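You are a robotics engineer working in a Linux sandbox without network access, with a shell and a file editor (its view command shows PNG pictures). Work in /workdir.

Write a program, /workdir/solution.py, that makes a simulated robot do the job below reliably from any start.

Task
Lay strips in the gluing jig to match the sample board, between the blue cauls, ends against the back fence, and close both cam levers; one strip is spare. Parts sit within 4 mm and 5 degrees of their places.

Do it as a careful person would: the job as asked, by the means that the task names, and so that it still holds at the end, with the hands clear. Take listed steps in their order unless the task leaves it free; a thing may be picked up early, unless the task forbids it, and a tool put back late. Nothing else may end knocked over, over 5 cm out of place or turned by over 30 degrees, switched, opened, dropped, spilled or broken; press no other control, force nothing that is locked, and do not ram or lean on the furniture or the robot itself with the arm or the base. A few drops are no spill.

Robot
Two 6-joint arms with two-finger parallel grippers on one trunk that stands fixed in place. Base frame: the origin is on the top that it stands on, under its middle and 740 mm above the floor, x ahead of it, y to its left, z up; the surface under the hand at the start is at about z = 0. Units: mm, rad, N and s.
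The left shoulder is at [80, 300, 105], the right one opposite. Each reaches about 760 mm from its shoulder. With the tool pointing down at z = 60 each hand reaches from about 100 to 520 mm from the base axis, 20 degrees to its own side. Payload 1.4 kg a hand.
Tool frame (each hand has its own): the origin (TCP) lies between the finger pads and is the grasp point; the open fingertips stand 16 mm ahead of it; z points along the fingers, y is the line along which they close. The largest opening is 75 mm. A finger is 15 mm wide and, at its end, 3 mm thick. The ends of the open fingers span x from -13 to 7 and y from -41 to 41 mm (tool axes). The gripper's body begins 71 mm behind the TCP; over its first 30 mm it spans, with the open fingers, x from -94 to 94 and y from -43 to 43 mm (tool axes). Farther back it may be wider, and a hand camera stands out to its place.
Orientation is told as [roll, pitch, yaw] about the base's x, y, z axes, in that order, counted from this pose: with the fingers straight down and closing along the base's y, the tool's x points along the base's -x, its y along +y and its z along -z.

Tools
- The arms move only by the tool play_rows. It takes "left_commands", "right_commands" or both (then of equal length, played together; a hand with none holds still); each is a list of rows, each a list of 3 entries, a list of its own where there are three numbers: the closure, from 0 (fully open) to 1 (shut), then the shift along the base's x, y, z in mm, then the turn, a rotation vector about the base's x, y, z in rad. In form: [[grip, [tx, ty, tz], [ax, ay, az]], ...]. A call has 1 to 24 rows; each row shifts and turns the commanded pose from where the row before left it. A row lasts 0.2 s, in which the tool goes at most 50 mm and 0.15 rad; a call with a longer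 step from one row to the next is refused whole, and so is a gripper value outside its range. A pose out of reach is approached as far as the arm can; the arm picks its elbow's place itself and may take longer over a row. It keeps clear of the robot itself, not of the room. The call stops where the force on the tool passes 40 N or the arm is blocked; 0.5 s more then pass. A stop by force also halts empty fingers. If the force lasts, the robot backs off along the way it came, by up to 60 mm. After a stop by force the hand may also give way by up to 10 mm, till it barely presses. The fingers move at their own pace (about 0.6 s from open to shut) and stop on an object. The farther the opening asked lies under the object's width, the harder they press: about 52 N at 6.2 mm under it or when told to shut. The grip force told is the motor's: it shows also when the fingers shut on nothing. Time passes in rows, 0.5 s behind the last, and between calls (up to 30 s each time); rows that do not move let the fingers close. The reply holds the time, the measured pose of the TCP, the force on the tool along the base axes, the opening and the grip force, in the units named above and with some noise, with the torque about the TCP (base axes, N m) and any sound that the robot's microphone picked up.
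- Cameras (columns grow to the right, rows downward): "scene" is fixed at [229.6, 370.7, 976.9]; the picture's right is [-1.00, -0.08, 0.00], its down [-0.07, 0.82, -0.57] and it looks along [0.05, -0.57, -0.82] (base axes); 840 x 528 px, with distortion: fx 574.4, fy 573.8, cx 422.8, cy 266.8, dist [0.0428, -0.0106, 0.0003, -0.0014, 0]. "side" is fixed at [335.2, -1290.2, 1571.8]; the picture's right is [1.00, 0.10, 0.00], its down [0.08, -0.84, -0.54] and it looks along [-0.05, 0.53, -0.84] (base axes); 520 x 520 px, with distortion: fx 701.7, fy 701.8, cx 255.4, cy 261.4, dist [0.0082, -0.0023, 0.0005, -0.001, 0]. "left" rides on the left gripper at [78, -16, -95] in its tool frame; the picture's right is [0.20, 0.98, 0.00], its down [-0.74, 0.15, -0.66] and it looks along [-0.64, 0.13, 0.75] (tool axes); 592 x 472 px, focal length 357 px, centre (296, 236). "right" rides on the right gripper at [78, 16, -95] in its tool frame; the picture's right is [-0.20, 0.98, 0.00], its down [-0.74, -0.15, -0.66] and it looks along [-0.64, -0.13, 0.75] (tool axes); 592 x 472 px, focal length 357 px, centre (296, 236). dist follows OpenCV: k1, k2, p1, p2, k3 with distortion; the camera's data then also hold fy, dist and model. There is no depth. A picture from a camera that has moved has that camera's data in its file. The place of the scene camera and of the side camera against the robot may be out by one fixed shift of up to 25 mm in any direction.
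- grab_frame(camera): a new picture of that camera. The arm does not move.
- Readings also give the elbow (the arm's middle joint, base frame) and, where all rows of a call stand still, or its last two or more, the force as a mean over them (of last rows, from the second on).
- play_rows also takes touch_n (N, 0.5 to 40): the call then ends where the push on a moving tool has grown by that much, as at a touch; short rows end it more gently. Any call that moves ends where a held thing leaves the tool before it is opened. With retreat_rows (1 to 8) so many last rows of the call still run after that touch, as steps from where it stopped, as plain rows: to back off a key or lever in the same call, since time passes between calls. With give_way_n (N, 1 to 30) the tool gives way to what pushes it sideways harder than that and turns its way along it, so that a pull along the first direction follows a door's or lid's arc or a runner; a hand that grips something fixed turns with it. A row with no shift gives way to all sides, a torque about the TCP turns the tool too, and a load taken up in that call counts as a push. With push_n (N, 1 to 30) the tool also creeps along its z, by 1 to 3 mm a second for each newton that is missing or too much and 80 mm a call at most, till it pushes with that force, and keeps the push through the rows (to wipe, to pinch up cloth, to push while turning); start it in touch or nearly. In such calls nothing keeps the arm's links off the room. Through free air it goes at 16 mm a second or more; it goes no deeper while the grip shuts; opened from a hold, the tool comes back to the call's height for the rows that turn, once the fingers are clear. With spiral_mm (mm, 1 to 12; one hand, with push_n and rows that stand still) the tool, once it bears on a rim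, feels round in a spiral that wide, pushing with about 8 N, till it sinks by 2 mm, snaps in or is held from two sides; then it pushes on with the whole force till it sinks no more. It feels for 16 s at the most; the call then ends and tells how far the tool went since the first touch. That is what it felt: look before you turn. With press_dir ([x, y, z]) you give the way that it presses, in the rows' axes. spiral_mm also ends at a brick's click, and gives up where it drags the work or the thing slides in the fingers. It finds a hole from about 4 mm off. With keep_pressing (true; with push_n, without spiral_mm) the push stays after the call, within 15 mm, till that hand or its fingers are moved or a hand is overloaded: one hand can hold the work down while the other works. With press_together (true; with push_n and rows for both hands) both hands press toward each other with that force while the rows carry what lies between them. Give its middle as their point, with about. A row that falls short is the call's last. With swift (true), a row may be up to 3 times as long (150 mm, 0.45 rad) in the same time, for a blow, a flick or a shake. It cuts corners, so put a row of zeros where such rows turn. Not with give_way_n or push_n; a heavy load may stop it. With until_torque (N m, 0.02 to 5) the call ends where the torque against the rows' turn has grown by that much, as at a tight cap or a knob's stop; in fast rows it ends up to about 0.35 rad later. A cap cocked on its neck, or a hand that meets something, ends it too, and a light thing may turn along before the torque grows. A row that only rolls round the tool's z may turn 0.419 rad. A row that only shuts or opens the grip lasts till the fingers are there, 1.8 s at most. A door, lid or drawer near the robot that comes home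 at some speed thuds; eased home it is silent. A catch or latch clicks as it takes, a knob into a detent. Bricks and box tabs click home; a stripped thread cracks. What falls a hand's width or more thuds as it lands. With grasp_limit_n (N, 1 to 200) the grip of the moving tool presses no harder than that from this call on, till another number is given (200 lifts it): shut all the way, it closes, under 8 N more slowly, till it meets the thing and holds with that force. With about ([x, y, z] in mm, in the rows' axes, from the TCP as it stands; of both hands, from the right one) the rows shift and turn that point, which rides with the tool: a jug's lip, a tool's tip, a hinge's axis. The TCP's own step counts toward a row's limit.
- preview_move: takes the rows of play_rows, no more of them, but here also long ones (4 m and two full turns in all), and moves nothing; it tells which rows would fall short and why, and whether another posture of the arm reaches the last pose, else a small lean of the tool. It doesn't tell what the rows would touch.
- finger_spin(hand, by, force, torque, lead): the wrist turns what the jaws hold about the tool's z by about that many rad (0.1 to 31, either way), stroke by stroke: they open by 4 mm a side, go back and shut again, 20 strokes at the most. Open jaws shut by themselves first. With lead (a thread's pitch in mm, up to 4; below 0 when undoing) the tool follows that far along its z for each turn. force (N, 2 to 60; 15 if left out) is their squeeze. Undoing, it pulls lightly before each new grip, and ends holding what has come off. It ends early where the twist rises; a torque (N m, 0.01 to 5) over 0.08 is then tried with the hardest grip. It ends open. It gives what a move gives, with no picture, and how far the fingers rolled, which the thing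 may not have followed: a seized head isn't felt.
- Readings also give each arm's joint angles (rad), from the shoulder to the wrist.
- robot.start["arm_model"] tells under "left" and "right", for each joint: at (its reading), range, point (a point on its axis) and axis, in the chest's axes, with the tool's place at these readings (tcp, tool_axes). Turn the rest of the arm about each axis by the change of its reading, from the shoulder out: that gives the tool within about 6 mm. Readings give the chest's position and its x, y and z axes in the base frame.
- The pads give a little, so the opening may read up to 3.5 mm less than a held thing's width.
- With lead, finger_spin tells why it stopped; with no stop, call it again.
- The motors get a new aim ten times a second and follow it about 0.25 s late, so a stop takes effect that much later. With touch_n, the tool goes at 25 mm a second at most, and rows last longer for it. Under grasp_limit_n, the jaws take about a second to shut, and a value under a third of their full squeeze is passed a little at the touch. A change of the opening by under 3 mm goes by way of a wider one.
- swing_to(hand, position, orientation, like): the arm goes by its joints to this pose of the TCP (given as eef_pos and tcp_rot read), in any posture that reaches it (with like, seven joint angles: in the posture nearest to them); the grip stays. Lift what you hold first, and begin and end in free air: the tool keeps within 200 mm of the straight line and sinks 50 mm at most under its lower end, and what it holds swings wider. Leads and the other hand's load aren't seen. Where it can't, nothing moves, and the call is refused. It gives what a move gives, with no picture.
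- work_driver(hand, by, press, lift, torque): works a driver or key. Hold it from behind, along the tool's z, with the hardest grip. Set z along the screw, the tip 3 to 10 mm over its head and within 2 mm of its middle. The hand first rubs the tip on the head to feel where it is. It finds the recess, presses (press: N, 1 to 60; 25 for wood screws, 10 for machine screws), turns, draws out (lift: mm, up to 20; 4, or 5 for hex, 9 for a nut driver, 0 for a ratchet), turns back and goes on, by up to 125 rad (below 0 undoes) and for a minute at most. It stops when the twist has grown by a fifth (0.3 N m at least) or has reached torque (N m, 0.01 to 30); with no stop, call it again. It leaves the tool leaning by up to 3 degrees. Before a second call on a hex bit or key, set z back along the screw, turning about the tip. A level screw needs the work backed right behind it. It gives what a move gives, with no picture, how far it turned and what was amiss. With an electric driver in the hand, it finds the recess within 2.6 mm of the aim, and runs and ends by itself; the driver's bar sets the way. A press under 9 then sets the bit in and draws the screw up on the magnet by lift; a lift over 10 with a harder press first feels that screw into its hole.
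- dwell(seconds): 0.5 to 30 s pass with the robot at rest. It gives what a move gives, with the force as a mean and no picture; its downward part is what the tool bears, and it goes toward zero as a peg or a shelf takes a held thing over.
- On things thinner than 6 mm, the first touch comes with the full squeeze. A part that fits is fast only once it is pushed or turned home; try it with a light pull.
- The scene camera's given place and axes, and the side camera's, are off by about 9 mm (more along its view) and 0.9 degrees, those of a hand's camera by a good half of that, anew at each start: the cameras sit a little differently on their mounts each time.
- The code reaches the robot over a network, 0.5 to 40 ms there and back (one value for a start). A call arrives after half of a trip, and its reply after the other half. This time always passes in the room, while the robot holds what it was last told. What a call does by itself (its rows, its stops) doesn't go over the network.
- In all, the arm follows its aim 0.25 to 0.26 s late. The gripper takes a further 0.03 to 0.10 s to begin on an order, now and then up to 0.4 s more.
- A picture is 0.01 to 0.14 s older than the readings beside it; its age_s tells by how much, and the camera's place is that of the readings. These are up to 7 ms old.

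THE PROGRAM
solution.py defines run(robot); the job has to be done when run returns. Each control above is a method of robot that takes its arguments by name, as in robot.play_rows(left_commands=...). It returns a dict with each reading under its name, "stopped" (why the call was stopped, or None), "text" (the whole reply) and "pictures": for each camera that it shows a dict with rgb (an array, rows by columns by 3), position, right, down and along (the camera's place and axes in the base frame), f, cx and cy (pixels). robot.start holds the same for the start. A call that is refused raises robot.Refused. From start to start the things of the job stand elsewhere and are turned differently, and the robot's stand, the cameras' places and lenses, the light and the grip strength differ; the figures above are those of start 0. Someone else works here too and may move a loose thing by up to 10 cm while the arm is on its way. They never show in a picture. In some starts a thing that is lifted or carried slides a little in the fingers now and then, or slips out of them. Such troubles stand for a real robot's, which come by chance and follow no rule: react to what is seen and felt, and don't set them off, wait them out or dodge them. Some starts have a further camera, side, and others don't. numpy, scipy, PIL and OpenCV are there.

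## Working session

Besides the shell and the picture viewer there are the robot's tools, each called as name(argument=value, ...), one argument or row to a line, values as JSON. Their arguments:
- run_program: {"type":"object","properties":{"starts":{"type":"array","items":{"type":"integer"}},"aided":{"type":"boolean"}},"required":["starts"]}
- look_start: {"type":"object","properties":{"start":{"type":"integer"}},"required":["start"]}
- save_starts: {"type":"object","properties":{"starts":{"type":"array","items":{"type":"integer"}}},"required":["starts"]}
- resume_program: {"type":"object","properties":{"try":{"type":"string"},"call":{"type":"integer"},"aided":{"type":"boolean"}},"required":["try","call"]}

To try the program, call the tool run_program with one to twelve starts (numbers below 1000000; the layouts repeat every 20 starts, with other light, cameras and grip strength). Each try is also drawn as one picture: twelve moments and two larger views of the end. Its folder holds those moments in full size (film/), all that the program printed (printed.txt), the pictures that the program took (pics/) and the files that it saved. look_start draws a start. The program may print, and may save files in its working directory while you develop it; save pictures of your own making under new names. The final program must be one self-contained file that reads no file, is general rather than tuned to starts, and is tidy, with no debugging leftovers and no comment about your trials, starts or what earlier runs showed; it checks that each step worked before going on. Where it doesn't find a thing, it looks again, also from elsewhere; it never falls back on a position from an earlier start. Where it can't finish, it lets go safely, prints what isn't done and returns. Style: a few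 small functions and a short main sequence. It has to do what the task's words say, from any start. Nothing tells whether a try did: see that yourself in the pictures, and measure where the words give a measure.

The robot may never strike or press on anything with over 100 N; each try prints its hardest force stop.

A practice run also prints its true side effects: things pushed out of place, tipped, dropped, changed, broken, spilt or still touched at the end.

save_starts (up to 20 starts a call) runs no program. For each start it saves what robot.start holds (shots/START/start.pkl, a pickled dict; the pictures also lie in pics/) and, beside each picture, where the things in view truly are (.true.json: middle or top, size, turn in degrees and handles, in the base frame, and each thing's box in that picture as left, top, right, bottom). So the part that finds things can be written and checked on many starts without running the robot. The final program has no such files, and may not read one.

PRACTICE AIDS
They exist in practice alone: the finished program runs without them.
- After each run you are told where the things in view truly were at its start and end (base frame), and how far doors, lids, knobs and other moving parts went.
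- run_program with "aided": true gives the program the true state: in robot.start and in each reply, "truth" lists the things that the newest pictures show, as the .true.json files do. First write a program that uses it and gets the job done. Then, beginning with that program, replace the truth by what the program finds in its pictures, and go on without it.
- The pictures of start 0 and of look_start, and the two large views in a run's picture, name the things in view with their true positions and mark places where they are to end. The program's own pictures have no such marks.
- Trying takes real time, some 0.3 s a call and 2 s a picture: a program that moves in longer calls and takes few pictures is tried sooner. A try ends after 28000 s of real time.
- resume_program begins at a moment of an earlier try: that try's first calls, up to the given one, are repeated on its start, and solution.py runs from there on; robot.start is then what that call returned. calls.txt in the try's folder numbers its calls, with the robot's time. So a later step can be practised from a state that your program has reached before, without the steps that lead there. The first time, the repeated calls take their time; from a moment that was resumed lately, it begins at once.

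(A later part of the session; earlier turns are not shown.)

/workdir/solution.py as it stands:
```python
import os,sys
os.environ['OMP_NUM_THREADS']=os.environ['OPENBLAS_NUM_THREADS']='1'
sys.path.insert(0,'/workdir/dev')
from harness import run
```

```bash
cd /workdir/dev && ls -la && cat build.py && cat see.py
```

```text
total 21816
drwxr-xr-x 3 agent agent     4096 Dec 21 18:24 .
drwxr-xr-x 8 agent agent     4096 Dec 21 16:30 ..
-rw-r--r-- 1 agent agent      560 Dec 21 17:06 F.pkl
-rw-r--r-- 1 agent agent      792 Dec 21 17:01 P.pkl
drwxr-xr-x 2 agent agent     4096 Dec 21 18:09 __pycache__
-rw-r--r-- 1 agent agent     9987 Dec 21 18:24 arm.py
-rw-r--r-- 1 agent agent     1665 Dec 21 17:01 arm1.py
-rw-r--r-- 1 agent agent     4266 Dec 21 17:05 ba.py
-rw-r--r-- 1 agent agent     6818 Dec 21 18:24 bench.py
-rw-r--r-- 1 agent agent      539 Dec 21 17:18 build.py
-rw-r--r-- 1 agent agent      810 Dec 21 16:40 cal1.py
-rw-r--r-- 1 agent agent      872 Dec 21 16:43 cal2.py
-rw-r--r-- 1 agent agent     1965 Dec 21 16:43 cal3.py
-rw-r--r-- 1 agent agent     2873 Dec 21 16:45 col1.py
-rw-r--r-- 1 agent agent     1719 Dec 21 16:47 col2.py
-rw-r--r-- 1 agent agent 21819812 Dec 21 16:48 coldata.pkl
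-rw-r--r-- 1 agent agent     1425 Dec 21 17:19 e1.py
-rw-r--r-- 1 agent agent     2740 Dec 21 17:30 e2.py
-rw-r--r-- 1 agent agent     1174 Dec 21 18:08 e3.py
-rw-r--r-- 1 agent agent     1776 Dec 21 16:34 exp.py
-rw-r--r-- 1 agent agent     3241 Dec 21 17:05 fing.py
-rw-r--r-- 1 agent agent     5693 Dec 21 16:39 fit0.py
-rw-r--r-- 1 agent agent      893 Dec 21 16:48 fr1.py
-rw-r--r-- 1 agent agent    13653 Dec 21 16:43 hcams.pkl
-rw-r--r-- 1 agent agent    13653 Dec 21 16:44 hcams2.pkl
-rw-r--r-- 1 agent agent    13653 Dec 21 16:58 hcams3.pkl
-rw-r--r-- 1 agent agent    13687 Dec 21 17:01 hcams4.pkl
-rw-r--r-- 1 agent agent     1618 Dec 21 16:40 jig0.py
-rw-r--r-- 1 agent agent     1692 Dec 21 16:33 kin.py
-rw-r--r-- 1 agent agent    57679 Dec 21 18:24 main.py
-rw-r--r-- 1 agent agent    10471 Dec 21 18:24 models.py
-rw-r--r-- 1 agent agent      634 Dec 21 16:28 mont.py
-rw-r--r-- 1 agent agent     1292 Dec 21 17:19 rec.py
-rw-r--r-- 1 agent agent   161466 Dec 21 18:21 reg.pkl
-rw-r--r-- 1 agent agent     3362 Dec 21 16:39 scams.pkl
-rw-r--r-- 1 agent agent    15396 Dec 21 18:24 see.py
-rw-r--r-- 1 agent agent    15007 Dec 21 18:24 skills.py
-rw-r--r-- 1 agent agent     3414 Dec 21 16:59 t1.py
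-rw-r--r-- 1 agent agent     1635 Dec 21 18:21 t10.py
-rw-r--r-- 1 agent agent     1222 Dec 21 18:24 t11.py
-rw-r--r-- 1 agent agent     2143 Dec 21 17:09 t2.py
-rw-r--r-- 1 agent agent      837 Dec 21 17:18 t3.py
-rw-r--r-- 1 agent agent      945 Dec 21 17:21 t4.py
-rw-r--r-- 1 agent agent      719 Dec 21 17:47 t5.py
-rw-r--r-- 1 agent agent      531 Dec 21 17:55 t6.py
-rw-r--r-- 1 agent agent     1505 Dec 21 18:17 t7.py
-rw-r--r-- 1 agent agent      729 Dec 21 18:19 t8.py
-rw-r--r-- 1 agent agent      940 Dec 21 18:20 t9.py
-rw-r--r-- 1 agent agent      717 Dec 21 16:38 vis0.py
import sys,os
D='/workdir/dev/'
src=''.join(open(D+f).read() for f in ('see.py','models.py','arm.py','bench.py','skills.py') if os.path.exists(D+f))
open(D+'main.py','w').write(src)
if len(sys.argv)>1 and sys.argv[1]=='final': open('/workdir/solution.py','w').write(src)
else: open('/workdir/solution.py','w').write("import os,sys\nos.environ['OMP_NUM_THREADS']=os.environ['OPENBLAS_NUM_THREADS']='1'\nsys.path.insert(0,'/workdir/dev')\nfrom %s import run\n"%(sys.argv[1] if len(sys.argv)>1 else 'harness'))
print(src.count('\n'),'lines')
import cv2
import numpy as np
from scipy.spatial import ConvexHull
from scipy.spatial.transform import Rotation

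DEG = np.pi / 180

# Colour classes. Each look of a class (lit, shaded, glaring) is a mean and a spread of
# (log R/G, log G/B, log brightness), counted from the colour of the table.
TABLE, PLATE, PALE, BROWN, RED, BLUE, DARK = range(7)
LOOKS = [
    (TABLE, (0, 0, 0), (.04, .055, .25)), (TABLE, (0, .08, -.8), (.055, .1, .45)),
    (PLATE, (.08, -.06, .7), (.035, .045, .3)), (PLATE, (.11, -.02, .1), (.035, .06, .3)),
    (PALE, (.16, .11, .7), (.05, .08, .27)), (PALE, (.24, .26, .15), (.055, .13, .38)),
    (BROWN, (.48, .38, -.15), (.08, .14, .3)), (BROWN, (.48, .62, -1), (.11, .2, .38)),
    (BROWN, (.28, .03, .2), (.08, .08, .3)),
    (RED, (1, .5, -.7), (.14, .28, .5)), (RED, (.6, 0, .1), (.2, .1, .3)),
    (BLUE, (-.7, -.55, -.4), (.33, .13, .55)), (BLUE, (-.18, -.35, .4), (.14, .1, .3)),
    (DARK, (.08, -.1, -1), (.08, .11, .45)),
]


def turn(vector):
    return cv2.Rodrigues(np.asarray(vector, float))[0]


def turn_of(matrix):
    return Rotation.from_matrix(matrix[:3, :3]).as_rotvec()


def frame(place, axes=np.eye(3)):
    pose = np.eye(4)
    pose[:3, :3], pose[:3, 3] = axes, place
    return pose


def flat(x, y, yaw=0.0, z=0.0):
    return frame([x, y, z], turn([0, 0, yaw]))


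def twist(six):
    return frame(six[:3], turn(six[3:]))


def carry(pose, points):
    return np.asarray(points) @ pose[:3, :3].T + pose[:3, 3]


def heading(pose):
    return np.arctan2(pose[1, 0], pose[0, 0])


inv = np.linalg.inv
norm = np.linalg.norm


class Shape:
    """A convex solid: its face planes and closely spaced points on its edges."""

    def __init__(self, colour, corners):
        self.colour, self.corners = colour, np.array(corners, float)
        hull = ConvexHull(self.corners)
        self.planes = np.unique(hull.equations.round(5), axis=0)
        edges = []
        for i, others in enumerate(hull.neighbors):
            for k, j in enumerate(others):
                one, two = hull.equations[i, :3], hull.equations[j, :3]
                if i < j and one @ two < .9999:
                    a, b = self.corners[np.delete(hull.simplices[i], k)]
                    n = int(norm(b - a) / 1.5) + 1
                    at = a + np.outer((np.arange(n) + .5) / n, b - a)
                    rest = np.r_[(b - a) / norm(b - a), one, two, norm(b - a) / n]
                    edges.append(np.c_[at, np.tile(rest, (n, 1))])
        self.edges = np.vstack(edges)


def box(colour, xs, ys, zs):
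    return Shape(colour, [(x, y, z) for x in xs for y in ys for z in zs])


def drum(colour, x, y, radius, zs):
    return Shape(colour, [(x + radius * np.cos(a), y + radius * np.sin(a), z)
                          for a in np.arange(24) * 15 * DEG for z in zs])


class Body:
    """A rigid thing, placed against its parent, with the covariance of that place."""

    def __init__(self, name, shapes, pose, parent=None):
        self.name, self.shapes, self.pose, self.parent = name, shapes, pose, parent
        self.doubt = np.zeros((6, 6))

    def loosen(self, mm=(0, 0, 0), degrees=(0, 0, 0)):
        self.doubt = self.doubt + np.diag(np.r_[mm, np.multiply(degrees, DEG)] ** 2)
        return self

    def world(self):
        return self.pose if self.parent is None else self.parent.world() @ self.pose

    def rides_on(self, other):
        return self is other or (self.parent is not None and self.parent.rides_on(other))


class View:
    """One picture, freed of distortion, with the body that stands for its camera."""

    def __init__(self, picture, camera):
        rgb, self.f, self.camera = picture["rgb"], picture["f"], camera
        self.centre = np.array([picture["cx"], picture["cy"]]) - .5
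        if "dist" in picture:
            ideal = np.array([[self.f, 0, self.centre[0]], [0, self.f, self.centre[1]], [0, 0, 1]])
            real = ideal.copy()
            real[1, 1] = picture["fy"]
            rgb = cv2.undistort(rgb, real, np.array(picture["dist"], float), None, ideal)
        self.rgb = cv2.GaussianBlur(rgb.astype(np.float32), (0, 0), .6)
        self.size = np.array(rgb.shape[1::-1])
        r, g, b = cv2.split(np.log(self.rgb + 12))
        self.tone = cv2.merge([r - g, g - b, (r + g + b) / 3])

    def project(self, points):
        """Pixels of points in the base frame; far outside the picture if behind the camera."""
        seen = carry(inv(self.camera.world()), points)
        depth = seen[..., 2:]
        return np.where(depth > 5, self.f * seen[..., :2] / np.maximum(depth, 5) + self.centre, -1e4)

    def inside(self, pixels, border=4):
        return np.all((pixels > border) & (pixels < self.size - 1 - border), axis=-1)

    def rays(self, pixels):
        return np.c_[(pixels - self.centre) / self.f, np.ones(len(pixels))] @ self.camera.world()[:3, :3].T

    def cast(self, pixels, bodies):
        """What each pixel shows: its depth, the body's index (-1 for the table) and the colour."""
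        eye, rays = self.camera.world()[:3, 3], self.rays(pixels)
        depth = -eye[2] / np.minimum(rays[:, 2], -1e-3)
        owner, colour = np.full(len(rays), -1), np.full(len(rays), TABLE)
        for index, body in enumerate(bodies):
            pose = body.world()
            for shape in body.shapes:
                corners = self.project(carry(pose, shape.corners))
                near = np.arange(len(rays))
                if corners.max() < -9e3:
                    continue
                if corners.min() > -9e3:
                    near = near[np.all((pixels >= corners.min(0)) & (pixels <= corners.max(0)), 1)]
                slope = rays[near] @ pose[:3, :3] @ shape.planes[:, :3].T + 1e-12
                meet = -(shape.planes @ inv(pose) @ np.r_[eye, 1]) / slope
                enter = np.where(slope < 0, meet, 0).max(1)
                hit = (enter > 0) & (enter < np.where(slope > 0, meet, 1e9).min(1)) & (enter < depth[near])
                depth[near[hit]], owner[near[hit]], colour[near[hit]] = enter[hit], index, shape.colour
        return depth, owner, colour

    def classify(self, bodies):
        """Balance the picture on table and jig plate, and give each pixel its class odds."""
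        pixels = np.mgrid[4:self.size[0] - 4:8, 4:self.size[1] - 4:8].reshape(2, -1).T
        depth, _, colour = self.cast(pixels, bodies)
        ground = self.camera.world()[:3, 3] + self.rays(pixels) * depth[:, None]
        tone = self.tone[pixels[:, 1], pixels[:, 0]]
        usable = (abs(ground[:, 0] - 350) < 300) & (abs(ground[:, 1]) < 750)
        table = usable & (colour == TABLE) & (abs(tone[:, 0] + .04) < .14) & (abs(tone[:, 1] - .08) < .2)
        table &= (tone[:, 2] > 3.8) & (tone[:, 2] < 5.3)
        plate = (colour == PLATE) & (abs(tone[:, 0]) < .2) & (abs(tone[:, 1]) < .2) & (tone[:, 2] > 4.6)
        votes = np.r_[tone[table], tone[plate] - LOOKS[2][1], np.tile([-.04, .09, 4.55], (20, 1))]
        self.tone -= np.median(votes, 0).astype(np.float32)
        odds = np.zeros((DARK + 1, *self.tone.shape[:2]), np.float32)
        for colour, mean, spread in LOOKS:
            off = cv2.transform(self.tone, np.c_[np.diag(1 / np.array(spread)), -np.divide(mean, spread)])
            np.maximum(odds[colour], (1 + cv2.transform(off * off, np.full((1, 3), 1 / 8))) ** -5, out=odds[colour])
        self.odds = odds / (odds.sum(0) + .004)

    def tone_at(self, points):
        """The middle tone of the picture at these points of the base frame."""
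        pixels = self.project(points)
        x, y = pixels[self.inside(pixels)].round().astype(int).T
        return np.median(self.tone[y, x], 0) if len(x) else np.zeros(3)

    def odds_at(self, colours, pixels, odds=None):
        x, y = (np.clip(pixels[..., i] + .5, 0, self.size[i] - 1).astype(int) for i in (0, 1))
        return (self.odds if odds is None else odds)[colours, y, x]


class Outline:
    """The edge points of the bodies that a view should show, and the colours on their two sides."""

    def __init__(self, view, bodies, spacing=5.0):
        eye, rows = view.camera.world()[:3, 3], []
        for index, body in enumerate(bodies):
            pose = body.world()
            edges = np.vstack([shape.edges for shape in body.shapes])
            sight = carry(inv(pose), eye) - edges[:, :3]
            one, two = (np.sum(edges[:, k:k + 3] * sight, 1) > 0 for k in (6, 9))
            sharp = np.sum(edges[:, 6:9] * edges[:, 9:12], 1) < .5
            edges = edges[(one != two) | (one & two & sharp)]
            points = carry(pose, edges[:, :3])
            pixels = view.project(points)
            step = view.project(points + edges[:, 3:6] @ pose[:3, :3].T * edges[:, 12:]) - pixels
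            length = norm(step, axis=1) * view.inside(pixels)
            keep = np.diff(np.cumsum(np.minimum(length, spacing)) // spacing, prepend=0) > 0
            rows.append(np.c_[points, pixels, step[:, ::-1] * [-1, 1] / (length[:, None] + 1e-9),
                              np.full(len(points), index)][keep])
        rows = np.vstack(rows)
        depth = carry(inv(view.camera.world()), rows[:, :3])[:, 2]
        sides = [view.cast(rows[:, 3:5] + k * rows[:, 5:7], bodies) for k in (-2, 2)]
        shown = view.cast(rows[:, 3:5], bodies)[0] > depth - 1.5
        shown &= (sides[0][1] == rows[:, 7]) | (sides[1][1] == rows[:, 7])
        shown &= (sides[0][2] != DARK) | (sides[1][2] != DARK)
        rows = rows[shown]
        self.points, self.pixels, self.normals = rows[:, :3], rows[:, 3:5], rows[:, 5:7]
        self.owner = rows[:, 7].astype(int)
        self.colours = [side[2][shown] for side in sides]
        self.view, self.bodies, self.found = view, bodies, np.zeros(len(rows))

    def support(self, *bodies, where=True):
        """How many edge points of these bodies are in view, and the share of them that a fit found."""
        found = self.found[np.isin(self.owner, [self.bodies.index(body) for body in bodies]) & where]
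        return len(found), found.sum() / max(len(found), 1)

    def motion(self, mover):
        """How the pixels move with a small twist of the mover: points by 2 by 6."""
        sign = np.array([body.rides_on(mover) for body in self.bodies])[self.owner] * 1.0
        sign -= self.view.camera.rides_on(mover)
        pose, camera = mover.world(), self.view.camera.world()
        axes = pose[:3, :3].T
        spin = np.cross(axes, (self.points - pose[:3, 3])[:, None])
        moves = np.concatenate([np.broadcast_to(axes, spin.shape), spin], 1) @ camera[:3, :3]
        seen = carry(inv(camera), self.points)[:, None]
        shift = (moves[..., :2] - seen[..., :2] / seen[..., 2:] * moves[..., 2:]) * self.view.f / seen[..., 2:]
        return shift.transpose(0, 2, 1) * sign[:, None, None]

    def edges_near(self, reach):
        """Offsets along each normal, and how well an edge of the expected colours shows there."""
        offsets = np.arange(-reach - 1, reach + 1.1, .5)
        line = self.pixels[:, None] + offsets[:, None] * self.normals[:, None]
        along = self.normals[:, None, ::-1] * [1.3, -1.3]
        profile = sum(cv2.remap(self.view.rgb, (line + k * along).astype(np.float32), None, cv2.INTER_LINEAR,
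                                borderMode=cv2.BORDER_REPLICATE) for k in (-1, 0, 1)) / 3
        step = profile[:, 3:] - profile[:, :-3]
        grey = step.mean(2, keepdims=True)
        size = np.sqrt(grey[..., 0] ** 2 + 3 * np.sum((step - grey) ** 2, 2))
        before, size, after = size[:, :-2], size[:, 1:-1], size[:, 2:]
        peak = (size > before) & (size >= after)
        offsets = offsets[2:-3] + .25 + peak * .25 * (after - before) / np.maximum(2 * size - before - after, 1e-6)
        level = profile[:, 2:-3].mean(2) + 25
        merit = peak * np.clip((size / level - .035) / .12, 0, 1)
        line = self.pixels[:, None] + offsets[..., None] * self.normals[:, None]
        for k, colours in zip((-2.5, 2.5), self.colours):
            merit = merit * (.25 + .75 * np.sqrt(self.view.odds_at(colours[:, None], line + k * self.normals[:, None])))
        return offsets, merit


def search(outline, motion, start, rng):
    """The unit-normal step of one mover that best lays the outline's colours on the picture's."""
    use = (outline.colours[0] != outline.colours[1]) & (np.abs(motion).sum((1, 2)) > 0)
    use = rng.permutation(np.flatnonzero(use))[:350]
    if len(use) < 8:
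        return start
    pixels, normals, motion = outline.pixels[use], outline.normals[use], motion[use]
    mean, spread, best = start, 1.4 * np.eye(len(start)), start
    for count, gap in ((1500, 6), (500, 5), (400, 4), (300, 3), (300, 2.5)):
        tries = np.r_[[best], mean + rng.normal(size=(count, len(start))) @ spread.T]
        at = pixels + np.einsum("nik,tk->tni", motion, tries - start, optimize=True)
        one, two = (outline.view.odds_at(colours[use], at + k * normals)
                    for k, colours in zip((-gap, gap), outline.colours))
        score = (one + two + 2 * one * two).sum(1) * 20 / max(len(use), 60) - .5 * np.sum(tries ** 2, 1)
        elite = tries[np.argsort(-score)[:25]]
        best, mean = elite[0], (elite[0] + elite.mean(0)) / 2
        spread = np.linalg.cholesky(np.cov(elite.T) * 1.5 + 1e-4 * np.eye(len(start)))
    return best


def fit(view, bodies, movers):
    """Move the movers, within their doubt, till the bodies' edges lie on the picture's; give the outline."""
    rng = np.random.default_rng(0)
    roots = []
    for mover in movers:
        size, axes = np.linalg.eigh(mover.doubt)
        roots.append(axes[:, size > 1e-9] * np.sqrt(size[size > 1e-9]))
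    spans = np.split(np.arange(sum(root.shape[1] for root in roots)), np.cumsum([r.shape[1] for r in roots])[:-1])
    starts, state = [mover.pose for mover in movers], np.zeros(spans[-1][-1] + 1)

    def settle():
        for mover, start, root, span in zip(movers, starts, roots, spans):
            mover.pose = start @ twist(root @ state[span])
        return Outline(view, bodies)

    outline = settle()
    for mover, root, span in zip(movers, roots, spans):
        motion = outline.motion(mover) @ root
        if np.abs(motion).max(initial=0) > 3:
            state[span] = search(outline, motion, state[span], rng)
            outline = settle()
    for widths in ((4, 3, 3, 2), (2, 2, 1.5, 1), (1, 1, .8)):
        outline = settle()
        if len(outline.owner) < 5:
            return outline
        slope = np.hstack([np.einsum("ni,nik->nk", outline.normals, outline.motion(mover) @ root)
                           for mover, root in zip(movers, roots)])
        offsets, merit = outline.edges_near(3 * widths[0])
        base = state.copy()
        for width in widths:
            miss = offsets - (slope @ (state - base))[:, None]
            weight = merit * np.exp(-.5 * (miss / width) ** 2)
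            total = weight.sum(1)
            outline.found = total / (total + .1)
            miss = (weight * miss).sum(1) / (total + 1e-9)
            weighted = slope.T * outline.found / (2 + width ** 2)
            firmness = weighted @ slope + np.eye(len(state))
            state += np.linalg.solve(firmness, weighted @ miss - state)
    for mover, start, root, span in zip(movers, starts, roots, spans):
        mover.pose = start @ twist(root @ state[span])
        mover.doubt = root @ inv(firmness)[np.ix_(span, span)] @ root.T
    return outline
```

```bash
cd /workdir/dev && cat models.py
```

```text
# ---------------------------------------------------------------- the things

LENGTH = 200
KINDS = {  # colour, width, height
    "caul": (BLUE, 20, 40), "maple": (PALE, 16, 22), "padauk": (RED, 16, 22),
    "narrow walnut": (BROWN, 16, 22), "wide walnut": (BROWN, 30, 22), "cherry": (BROWN, 34, 22),
}
STRIPE_TONES = {  # in the sample, counted from maple
    "maple": (0, 0, 0), "padauk": (.77, .5, -1.15), "cherry": (.4, .44, -.69),
    "wide walnut": (.3, .36, -1.13), "narrow walnut": (.3, .36, -1.13),
}
BOARD = 190
# The jig's frame has its origin under the near cam's pivot, x toward the back fence, y toward the side fence.
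BED, BACK_FENCE, SIDE_FENCE = 12, 152, 276
LEVER_OPEN, LEVER_SHUT, LEVER_LENGTH = -80 * DEG, -180 * DEG, 63.2


class Part(Body):
    """A strip or caul; its frame has x along it and the origin in its middle."""

    def __init__(self, name, pose):
        super().__init__(name, [], pose)
        self.nudges = 0
        self.rename(name)

    def rename(self, name):
        self.name = name
        self.colour, self.width, self.height = KINDS[name]
        self.shapes = [box(self.colour, *[(-size / 2, size / 2) for size in (LENGTH, self.width, self.height)])]


def make_jig(pose):
    """The jig and its two cam levers."""
    jig = Body("jig", [box(PLATE, (-64, 176), (-64, 300), (0, BED)),
                       box(PALE, (-64, 176), (SIDE_FENCE, 300), (BED, 40)),
                       box(PALE, (BACK_FENCE, 176), (41, SIDE_FENCE), (BED, 26))], pose)
    lever = [drum(PALE, -1.1, -16.9, 28, (15, 35)), box(PALE, (-12, 73.7), (-8.4, 8.4), (37.4, 45)),
             drum(RED, LEVER_LENGTH, 0, 8.9, (45, 80))]
    return [jig] + [Body("lever", lever, flat(x, 0, LEVER_OPEN), jig) for x in (0, 110)]


def make_sample(jig):
    """The sample board, x up its slope and z out of its face, and its stand behind the back fence."""
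    stand = Body("stand", [box(PALE, (-89, 65), (-80, 80), (0, 30)), box(PALE, (-89, -54), (-80, 80), (30, 51)),
                           box(PALE, (30, 62), (-65, 65), (30, 150))], flat(365, 161), jig)
    board = [box(BROWN, (-100, 100), (-BOARD / 2, BOARD / 2), (-11, 11))]
    return [stand, Body("sample", board, frame([0, 0, 125], turn([0, -65 * DEG, 0])), stand)]


def make_fingers(tool, opening):
    tip = [(7.6, -.7, 11), (7.6, 2.2, 11), (-4, -.7, 11), (-4, 2, 11)]
    knee = [(7.3, -.3, -11.4), (7.3, 5.7, -11.4), (-23, -.3, -11.4)]
    root = [(8.3, 4.6, -56.4), (8.3, 23.2, -56.4), (-65.8, 3.2, -56.4),
            (8.3, 4.6, -80), (8.3, 22.3, -80), (-75.8, 3.2, -80)]
    return Body("fingers", [Shape(DARK, np.add(corners, [0, opening / 2, 0]) * [1, side, 1])
                            for side in (-1, 1) for corners in (tip + knee, knee + root)], np.eye(4), tool)


# ---------------------------------------------------------------- finding things in a picture

CELL = 4
FLOOR = np.mgrid[-100:800:CELL, -900:900:CELL].transpose(1, 2, 0).astype(float)


def floor_map(view, image, z):
    """A picture's values as they lie on the level z, in the cells of FLOOR."""
    pixels = view.project(np.dstack([FLOOR, np.full(FLOOR.shape[:2], z)])).astype(np.float32)
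    return cv2.remap(image, pixels, None, cv2.INTER_LINEAR)


def patch(length, width, yaw):
    """A filter that averages a floor map over a turned rectangle."""
    reach = int(np.hypot(length, width) / 2 / CELL) + 1
    x, y = np.mgrid[-reach:reach + 1, -reach:reach + 1] * CELL
    along, across = x * np.cos(yaw) + y * np.sin(yaw), y * np.cos(yaw) - x * np.sin(yaw)
    return (np.clip((length / 2 - abs(along)) / CELL + .5, 0, 1)
            * np.clip((width / 2 - abs(across)) / CELL + .5, 0, 1)).astype(np.float32)


def ringed(length, width, ends, sides, yaw):
    """Filters for the mean over a rectangle, over the bands at its ends and over those at its sides."""
    size = len(patch(length + 2 * ends, width + 2 * sides, yaw))
    core, longer, wider = (np.pad(p, (size - len(p)) // 2) for p in (
        patch(length, width, yaw), patch(length + 2 * ends, width, yaw), patch(length, width + 2 * sides, yaw)))
    return [p / p.sum() for p in (core, longer - core, wider - core)]


def peaks(scores, yaws, least, count, apart):
    """The best places (x, y, yaw) in a stack of floor maps, one map for each yaw."""
    best, yaw = np.max(scores, 0), np.array(yaws)[np.argmax(scores, 0)]
    found = []
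    while len(found) < count and best.max() > least:
        at = np.unravel_index(best.argmax(), best.shape)
        found.append((best[at], *FLOOR[at], yaw[at]))
        local = (FLOOR - FLOOR[at]) @ turn([0, 0, yaw[at]])[:2, :2]
        best[np.all(abs(local) < apart, axis=2)] = -1
    return found


def find_jig(view):
    """The jig and its levers, if the picture shows them."""
    plate = floor_map(view, view.odds[PLATE] + view.odds[PALE], BED)
    table = floor_map(view, view.odds[TABLE], 0)
    yaws, scores = np.arange(-30, 31, 10) * DEG, []
    for yaw in yaws:
        core, ends, sides = ringed(240, 364, 28, 28, yaw)
        scores.append(cv2.filter2D(plate - table, -1, core) + cv2.filter2D(table, -1, (ends + sides) / 2))
    best, least = None, .5
    for _, x, y, yaw in peaks(scores, yaws, .5, 3, (50, 50)):
        bodies = make_jig(flat(x, y, yaw) @ flat(-56, -118))
        for mm, degrees in ((20, 6), (5, 1.5)):
            bodies[0].loosen((mm, mm, mm / 3), (degrees / 10, degrees / 10, degrees))
            count, share = fit(view, bodies, bodies[:1]).support(*bodies)
        if count > 100 and share > least:
            best, least = bodies, share
    return best


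def read_sample(view, board):
    """The kinds of strip across the sample board, if the picture shows them clearly."""
    tones = np.array([view.tone_at(carry(board.world(), [(x, y, 11) for x in range(-60, 95, 5)]))
                      for y in np.arange(BOARD / 2 - .5, -BOARD / 2, -1)])
    tones -= np.median(tones[tones[:, 2] >= np.percentile(tones[:, 2], 80)], 0)
    best = {0: (0, [])}
    for start in range(BOARD):
        for name, tone in STRIPE_TONES.items() if start in best else ():
            end = start + KINDS[name][1]
            misfit = np.minimum(np.sum(((tones[start:end] - tone) / (.07, .25, .17)) ** 2, 1), 9).sum()
            best[end] = min(best.get(end, (np.inf,)), (best[start][0] + misfit, best[start][1] + [name]))
    misfit, names = best[BOARD]
    view.misfit = misfit / BOARD
    return names if misfit < 4 * BOARD else None


def cover(view, bodies, part, colours):
    """The mean odds of some colours where the picture should show a part, and the share of it in view."""
    points = carry(part.world(), np.mgrid[-.47:.47:40j, -.25:.25:2j, -.25:.25:2j].reshape(3, -1).T
                   * [LENGTH, part.width, part.height])
    pixels = view.project(points)
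    pixels = pixels[view.inside(pixels)]
    pixels = pixels[view.cast(pixels, bodies)[1] == bodies.index(part)]
    return sum(view.odds_at(colour, pixels).sum() for colour in colours) / max(len(pixels), 1), len(pixels) / len(points)


def looks_real(view, outline, part):
    """Whether a fitted part has its own colour, sharp edges, an end, and bench on both sides."""
    filled, shown = cover(view, outline.bodies, part, [part.colour])
    local = carry(inv(part.world()), outline.points)
    ends = [outline.support(part, where=way * local[:, 0] > LENGTH / 2 - 1) for way in (-1, 1)]
    end = max(share if count > 1 else 0 for count, share in ends)
    beside = []
    for way in (-1, 1):
        pixels = view.project(carry(part.world(), [(x, way * (part.width / 2 + d), -part.height / 2)
                                                   for x in range(-90, 91, 10) for d in (4, 8, 14, 22, 30)]))
        pixels = pixels[view.inside(pixels)]
        colours = view.cast(pixels, outline.bodies)[2]
        odds = view.odds_at(colours, pixels)[colours <= PLATE]
        beside.append(odds.mean() if len(odds) > 5 else 1)
    part.dbg = (outline.support(part)[1], filled, shown, end, min(beside), max(beside))
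    return shown > .3 and filled > .4 and outline.support(part)[1] > .55 and end > .3 and min(beside) > .3


def find_parts(view, bodies):
    """The parts that a picture shows besides the known bodies."""
    pixels = np.mgrid[0:view.size[1]:3, 0:view.size[0]:3][::-1].transpose(1, 2, 0)
    _, owner, colours = (a.reshape(pixels.shape[:2]) for a in view.cast(pixels.reshape(-1, 2), bodies))
    fixtures = [index for index, body in enumerate(bodies) if body.name in ("stand", "sample", "fingers")]
    yaws, guesses = np.arange(0, 180, 5) * DEG, []
    for name in ("caul", "maple", "padauk", "narrow walnut", "wide walnut"):
        colour, width, height = KINDS[name]
        known = cv2.dilate(((colours == colour) | np.isin(owner, fixtures)).astype(np.uint8), np.ones((2, 2)))
        odds = view.odds[colour] * (1 - cv2.resize(known, tuple(view.size)))
        levels = [floor_map(view, odds, z) for z in (2, height / 2, height - 2)]
        solid = (np.min(levels, 0) + np.mean(levels, 0)) / 2
        if cv2.blur(solid, (3, 3)).max() > .5:
            filters = [ringed(LENGTH, width, 14, 8, yaw) for yaw in yaws]
            scores = [cv2.filter2D(solid, -1, core - .6 * ends - .6 * sides) for core, ends, sides in filters]
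            guesses += [(*peak, name) for peak in peaks(scores, yaws, .25, 7, (150, 14))]
    found = []
    for _, x, y, yaw, name in sorted(guesses, reverse=True):
        part = Part(name, flat(x, y, yaw, KINDS[name][2] / 2)).loosen((8, 3, 0), (0, 0, 2))
        near = [body for body in bodies + found
                if not isinstance(body, Part) or norm(body.world()[:3, 3] - part.pose[:3, 3]) < 230]
        if any(isinstance(body, Part) and overlap(part, body) > 5 for body in near):
            continue
        if looks_real(view, fit(view, near + [part], [part]), part):
            top = view.tone_at(carry(part.world(), [(x, 0, part.height / 2) for x in range(-90, 91, 5)]))
            if name == "wide walnut" and top @ (10.7, -1.6, 1.7) > 4.45:
                part.rename("cherry")
            found.append(part)
    return found


def depth_in(body, points):
    """How deep each point lies in a body; less than zero outside."""
    local = carry(inv(body.world()), points)
    return np.max([-(local @ shape.planes[:, :3].T + shape.planes[:, 3]).max(-1) for shape in body.shapes], 0)


def overlap(part, other):
    return part.width / 2 + depth_in(other, carry(part.world(), np.outer(np.linspace(-90, 90, 19), [1, 0, 0]))).max()
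```

```bash
cd /workdir/dev && cat arm.py bench.py
```

```text
# ---------------------------------------------------------------- the arms

JOINTS = [0, 1, 3, 4, 5, 6]
LEADS = np.array([[-.3, -.95, -.8, -.65, -.45, -.65], [.3, .85, .5, .5, .45, .65]]) * DEG  # against joint friction
SLACK = np.array([.08, .08, .08, .15, .15, .3]) * DEG  # joint errors too small to correct
DOWN = frame([0, 0, 0], np.diag([-1., 1, -1]))
LOCAL_ERROR = np.r_[[1.] * 3, [.3 * DEG] * 3]  # what joint offsets and a shift don't explain
FINGERTIP = 13.5


class Setback(Exception):
    """A step didn't work out."""


def hand_pose(place, yaw=0.0, lean=0.0, roll=0.0):
    """The tool pointing down, then leaning forward and rolled to the left, seen along its heading."""
    return frame(place, turn([0, 0, yaw]) @ turn([roll, 0, 0]) @ turn([0, -lean, 0])) @ DOWN


def shifted(pose, x=0, y=0, z=0):
    return frame([x, y, z]) @ pose


def between(one, two):
    """The twist that takes one pose to another."""
    step = inv(one) @ two
    return np.r_[step[:3, 3], turn_of(step)]


class Arm:
    """One arm, with a running estimate of how its true pose differs from its readings."""

    def __init__(self, robot, side):
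        model = robot.start["arm_model"][side]
        chest = frame(robot.start["chest position"], np.transpose(robot.start["chest axes"]))
        self.robot, self.side, self.reply = robot, side, robot.start
        self.zero, self.limits, points, axes = (np.array(model[key])[JOINTS] for key in ("at", "range", "point", "axis"))
        self.points, self.axes = carry(chest, points), axes @ chest[:3, :3].T / norm(axes, axis=1)[:, None]
        self.tip = chest @ frame(model["tcp"], Rotation.from_matrix(np.transpose(model["tool_axes"])).as_matrix())
        self.base = self.points[0] * [1, 1, 0]
        s = 1 if side == "right" else -1
        mount = [[-.203 * s, .979, 0], [-.738, -.153 * s, -.657], [-.643, -.133 * s, .754]]
        self.tool = Body("tool", [], np.eye(4))
        self.camera = Body("camera", [], frame([77.5, 16.4 * s, -95], Rotation.from_matrix(np.transpose(mount)).as_matrix()),
                           self.tool).loosen((4, 4, 4), (.5, .5, .5))
        self.error = np.zeros(15)  # joint offsets, a shift, and a local twist of the tool
        self.doubt = np.diag(np.r_[np.array([1, 1, 1, 2, 2, 2]) * DEG, 15, 15, 15, LOCAL_ERROR] ** 2)
        self.aim, self.opening, self.held, self.calibrated = self.joints(), 75, None, False
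        self.tucked = self.solve(hand_pose(self.base + [250, 0, 165], 0, 10 * DEG))[0]
        self.seen_at = self.tucked
        slope = self.slope(self.solve(hand_pose(self.base + [300, 0, 100]))[0])[:3]
        gain = self.doubt @ slope.T @ inv(slope @ self.doubt @ slope.T + 36 * np.eye(3))
        self.doubt -= gain @ slope @ self.doubt
        self.tool.pose = self.pose()

    def read(self, name):
        return np.array(self.reply[f"{self.side}_{name}"])

    def joints(self):
        return self.read("joint angles")[JOINTS]

    def chain(self, joints):
        """The tool's pose at these joint angles, and each joint's axis and a point on it."""
        pose, lines = np.eye(4), []
        for axis, point, angle in zip(self.axes, self.points, joints - self.zero):
            lines.append((pose[:3, :3] @ axis, carry(pose, point)))
            axes = turn(axis * angle)
            pose = pose @ frame(point - axes @ point, axes)
        return pose @ self.tip, np.array(lines)

    def pose(self, joints=None, error=None):
        """Where the tool truly is at these readings."""
        joints, error = self.joints() if joints is None else joints, self.error if error is None else error
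        return frame(error[6:9]) @ self.chain(joints + error[:6])[0] @ twist(error[9:])

    def slope(self, joints):
        """How the tool's pose changes with each of the errors."""
        pose = self.pose(joints)
        return np.array([between(pose, self.pose(joints, self.error + step)) for step in 1e-4 * np.eye(15)]).T / 1e-4

    def solve(self, pose):
        """The readings that bring the tool nearest to a pose, and whether they reach it."""
        goal = frame(-self.error[6:9]) @ pose @ inv(twist(self.error[9:]))
        x, y = goal[:2, 3] - self.base[:2]
        joints = np.array([np.arctan2(y, x) * self.axes[0, 2], .3, 1.3, 1.3, np.pi / 2, 0])
        low, high = (self.limits + [2.5 * DEG, -2.5 * DEG]).T
        low[2] = 20 * DEG
        for _ in range(30):
            now, lines = self.chain(joints + self.error[:6])
            miss = np.r_[goal[:3, 3] - now[:3, 3], 150 * turn_of(goal @ inv(now))]
            slope = np.c_[np.cross(lines[:, 0], now[:3, 3] - lines[:, 1]), 150 * lines[:, 0]]
            pull = slope @ miss
            slope[((joints <= low) & (pull < 0)) | ((joints >= high) & (pull > 0))] = 0
            step = np.linalg.solve(slope @ slope.T + (50 + 20 * norm(miss)) * np.eye(6), slope @ miss)
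            joints = np.clip(joints + step / max(1, 2 * abs(step).max()), low, high)
            if abs(step).max() < 2e-4:
                break
        return joints, norm(miss) < 1

    def expect(self):
        """Put the tool's body where the readings say, with the doubt that goes with them."""
        keep = np.r_[np.ones(9), np.full(6, np.exp(-norm(self.joints() - self.seen_at) / .8))]
        self.error, self.seen_at = self.error * keep, self.joints()
        self.doubt = self.doubt * np.outer(keep, keep) + np.diag((1 - keep ** 2) * np.r_[np.zeros(9), LOCAL_ERROR] ** 2)
        self.doubt[9:, 9:] += np.diag(LOCAL_ERROR ** 2) / 10
        slope = self.slope(self.joints())
        self.tool.pose, self.tool.doubt = self.pose(), slope @ self.doubt @ slope.T

    def learn(self):
        """Take over what a picture has told of the tool's body."""
        slope = self.slope(self.joints())
        before = slope @ self.doubt @ slope.T
        gain = self.doubt @ slope.T @ inv(before)
        for _ in range(2):
            self.error = self.error + gain @ between(self.pose(), self.tool.pose)
        self.doubt = self.doubt - gain @ (before - self.tool.doubt) @ gain.T

    def sync(self):
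        """Make the present pose the commanded one."""
        self.aim = self.joints()
        try:
            self.reply = self.robot.swing_to(hand=self.side, position=list(self.read("eef_pos")),
                                             orientation=list(self.read("tcp_rot")))
        except self.robot.Refused:
            pass
        self.tool.pose = self.pose()

    def play(self, aims, **options):
        """Send the joint aims, one for each row."""
        poses = [self.chain(aim)[0] for aim in [self.aim, *aims]]
        rows = []
        for one, two in zip(poses, poses[1:]):
            shift, spin = two[:3, 3] - one[:3, 3], turn_of(two @ inv(one))
            count = int(max(norm(shift) / 49, norm(spin) / .148)) + 1
            rows += [[1 - self.opening / 75, list(shift / count), list(spin / count)]] * count
        for i in range(0, len(rows), 24):
            self.reply = self.robot.play_rows(**{f"{self.side}_commands": rows[i:i + 24]}, **options)
            trouble = self.reply["stopped"] or ("out of reach" in self.reply["text"] and "out of reach")
            if trouble:
                self.sync()
                raise Setback(f"the {self.side} arm: {trouble}")
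        self.aim, self.tool.pose = aims[-1], self.pose()

    def follow(self, path, step=35):
        """Go through joint readings, at most so many mm a row, leading each joint by its friction."""
        path = np.array([self.joints(), *path])
        path = np.vstack([np.linspace(a, b, 6, endpoint=False) for a, b in zip(path, path[1:])] + [path[-1]])
        places, change = np.array([self.chain(joints)[0][:3, 3] for joints in path]), np.diff(path, axis=0)
        elbow_pace = .07 * np.maximum(path[1:, 2] - 10 * DEG, 8 * DEG)  # a nearly straight elbow strays if hurried
        legs = np.max([norm(np.diff(places, axis=0), axis=1) / step, norm(change, axis=1) * 240 / step,
                       abs(change[:, 2]) / elbow_pace], 0)
        count = int(legs.sum() * 1.2) + 1
        share = np.arange(1, count + 1) / count
        times = (share - np.sin(2 * np.pi * share) / 30) * legs.sum()
        goals = np.array([np.interp(times, np.r_[0, legs.cumsum()], joint) for joint in path.T]).T
        lead, start, aims = np.clip(self.aim - path[0], *(2.2 * LEADS)), path[0], []
        for goal in goals:
            lead = np.where(goal > start + SLACK, np.maximum(lead, LEADS[1]), lead)
            lead = np.where(goal < start - SLACK, np.minimum(lead, LEADS[0]), lead)
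            start = np.where(abs(goal - start) > SLACK, goal, start)
            aims.append(np.clip(start + lead, *self.limits.T))
        self.play(aims + aims[-1:] * (3 if path[-1, 2] < 45 * DEG else 1))

    def move(self, pose, within=None, step=20):
        """Go straight to a pose, and correct till the tool is within so many mm of it."""
        start = self.pose()
        change = between(start, pose)
        count = int(norm(change[:3]) / 20) + 1
        path = [self.solve(start @ twist(change * k / count))[0] for k in range(1, count + 1)]
        self.follow(path, step)
        for _ in range(4 if within else 0):
            if norm(between(self.pose(), self.pose(path[-1])) * [1, 1, 1, 50, 50, 50]) > within:
                self.follow(path[-1:], step)

    def shove(self, shift):
        """Move the aim on by a shift, so that the soft arm presses that way; give how far the tool went."""
        start = self.pose()
        change = self.solve(frame(shift) @ start)[0] - self.solve(start)[0]
        self.play([np.clip(self.aim + change * share, *self.limits.T) for share in (.33, .67, 1, 1)])
        return (self.pose()[:3, 3] - start[:3, 3]) @ shift / norm(shift)

    def grip(self, opening, **options):
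        """Set the fingers and give the width that they come to."""
        self.opening = float(np.clip(opening, 0, 75))
        self.play([self.aim] * 4, **options)
        return float(self.read("width"))


# ---------------------------------------------------------------- the bench as the robot knows it

def skin(shapes):
    return np.vstack([shape.edges[::6, :3] for shape in shapes] + [shape.corners for shape in shapes])


HAND_SKIN = np.r_[np.mgrid[-94:12:9j, -45:45:8j, -71:-101:2j].reshape(3, -1).T,
                  np.mgrid[12:98:7j, -36:36:6j, -75:-115:2j].reshape(3, -1).T,
                  np.mgrid[-75:30:3j, -45:45:3j, -140:-240:3j].reshape(3, -1).T]


def hand_points(opening, held=None):
    """Points all over the gripper and what it holds, in the tool's frame."""
    shapes = make_fingers(None, opening).shapes
    fingers = [Shape(DARK, np.r_[tip.corners + [0, 0, 2.5], root.corners]) for tip, root in (shapes[:2], shapes[2:])]
    return np.vstack([HAND_SKIN, skin(fingers)] + ([carry(held.pose, skin(held.shapes))] if held else []))


def clearance(points, bodies, table=0):
    """The least distance from the points to the bodies and to the level given for the table."""
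    return -max([table - points[..., 2].min()] + [depth_in(body, points).max() for body in bodies])


class Bench:
    """The arms, the jig, the sample and the parts, each as it was last seen."""

    def __init__(self, robot):
        self.robot, self.arms = robot, [Arm(robot, side) for side in ("left", "right")]
        self.fixtures, self.parts, self.cameras = [], [], {}
        self.fixed_cameras = [name for name in ("scene", "side") if name in robot.start["pictures"]]
        posts = [drum(DARK, *arm.base[:2], 52, (0, 200)) for arm in self.arms] + [drum(DARK, 0, 0, 58, (0, 400))]
        self.posts = Body("robot", posts, np.eye(4))

    def bodies(self):
        return self.fixtures + self.parts

    def obstacles(self, arm, but=None):
        hands = [Body("hand", [box(DARK, (-94, 98), (-60, 60), (-260, 14))], other.pose())
                 for other in self.arms if other is not arm]
        return [body for body in [self.posts] + hands + self.bodies() if body is not but]

    def hand_view(self, arm):
        picture = self.robot.grab_frame(camera=arm.side)["pictures"][arm.side]
        arm.expect()
        view = View(dict(picture, rgb=picture["rgb"][:405]), arm.camera)
        view.fingers = make_fingers(arm.tool, arm.read("width"))
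        view.classify(self.bodies() + [view.fingers])
        return view

    def fixed_view(self, name):
        picture = self.robot.grab_frame(camera=name)["pictures"][name]
        axes = Rotation.from_matrix(np.transpose([picture[key] for key in ("right", "down", "along")])).as_matrix()
        view = View(picture, self.cameras.get(name) or Body(name, [], frame(picture["position"], axes)))
        view.classify(self.bodies())
        return view

    def calibrate(self, arm):
        """Find the hand camera's place on the gripper from where it sees the fingers."""
        for opening in (35, 75):
            arm.grip(opening)
            view = self.hand_view(arm)
            view.odds[DARK] = np.clip((-.25 - view.tone[..., 2]) / .3, 0, 1) * (abs(view.tone[..., 0] - .1) < .25)
            view.odds[TABLE] = 1 - view.odds[DARK]
            fit(view, [view.fingers], [arm.camera])
        arm.calibrated = True

    def look(self, arm, also=(), search=False):
        """Take a picture with the hand; correct the hand and the parts in it, and forget those that are gone."""
        view = self.hand_view(arm)
        bodies = self.bodies() + [view.fingers]
        shown = {part: cover(view, bodies, part, [])[1] for part in self.parts}
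        movers = [arm.tool, *also] + [part.loosen((1.5, 1, 0), (0, 0, .4)) for part in self.parts if shown[part] > .1]
        before = [(body.pose, body.doubt) for body in movers]
        view.outline = fit(view, bodies, movers)
        count, share = view.outline.support(self.fixtures[0])
        if count > 100 and share < .45:
            for body, (body.pose, body.doubt) in zip(movers, before):
                pass
            arm.doubt[9:, 9:] += np.diag(6 * LOCAL_ERROR) ** 2
            arm.expect()
            view.outline = fit(view, bodies, movers)
        if view.outline.support(*self.bodies())[1] > .4:
            arm.learn()
        arm.tool.pose = arm.pose()
        gone = [part for part in self.parts if shown[part] > .35 and part.parent is None
                and view.outline.support(part)[0] > 20 and view.outline.support(part)[1] < .35]
        self.parts = [part for part in self.parts if part not in gone]
        if gone or search:
            self.parts += find_parts(view, self.bodies() + [view.fingers])
        return view

    def survey(self, name):
        """Take a picture with a fixed camera, and bring the list of parts up to date."""
        view = self.fixed_view(name)
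        if name not in self.cameras:
            seen = find_jig(view)
            if seen is None:
                return None
            view.camera.pose = self.fixtures[0].pose @ inv(seen[0].pose) @ view.camera.pose
            self.cameras[name] = view.camera.loosen((10, 10, 10), (.5, .5, .5))
            view.classify(self.bodies())
        fit(view, self.bodies(), [view.camera])
        self.parts = [part for part in self.parts if cover(view, self.bodies(), part, [TABLE])[0] < .5]
        self.parts += [part.loosen((5, 4, 0), (0, 0, 1.5)) for part in find_parts(view, self.bodies())]
        return view

    def travel(self, arm, goal, margin=22):
        """Go to joint readings on the shortest way that keeps clear, drawing the arm in where needed."""
        points = np.r_[hand_points(arm.opening, arm.held), hand_points(arm.read("width"))]
        obstacles = self.obstacles(arm, arm.held)
        drawn = [[q + share * (arm.tucked - q) * [0, 1, 1, 1, 1, 0] for share in (0, .25, .5, .75, 1)]
                 for q in (arm.joints(), goal)]
        ways = [np.array([drawn[0][0], one, two, goal]) for one in drawn[0] for two in drawn[1]]
        ways.sort(key=lambda way: norm(np.diff(way, axis=0), axis=1).sum())

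        def room_at(joints):
            return clearance(carry(arm.pose(joints), points), obstacles, 30)

        ends = [(q, room_at(q) - 3) for q in (arm.joints(), goal)]

        def spare(way):
            steps = np.vstack([np.linspace(a, b, int(norm(b - a) / .07) + 1, endpoint=False)
                               for a, b in zip(way, way[1:])])
            return min(room_at(q) - min(margin, *(room + 40 * norm(q - end) for end, room in ends)) for q in steps)

        way = next((way for way in ways if spare(way) >= 0), None)
        arm.follow((max(ways, key=spare) if way is None else way)[1:])

    def park(self, arm):
        """Draw an arm in and turn it a little to its own side."""
        bearing = 35 * DEG * np.sign(arm.base[1])
        self.travel(arm, arm.solve(flat(*arm.base[:2], bearing) @ hand_pose([200, 0, 170], 0, 5 * DEG))[0])
```

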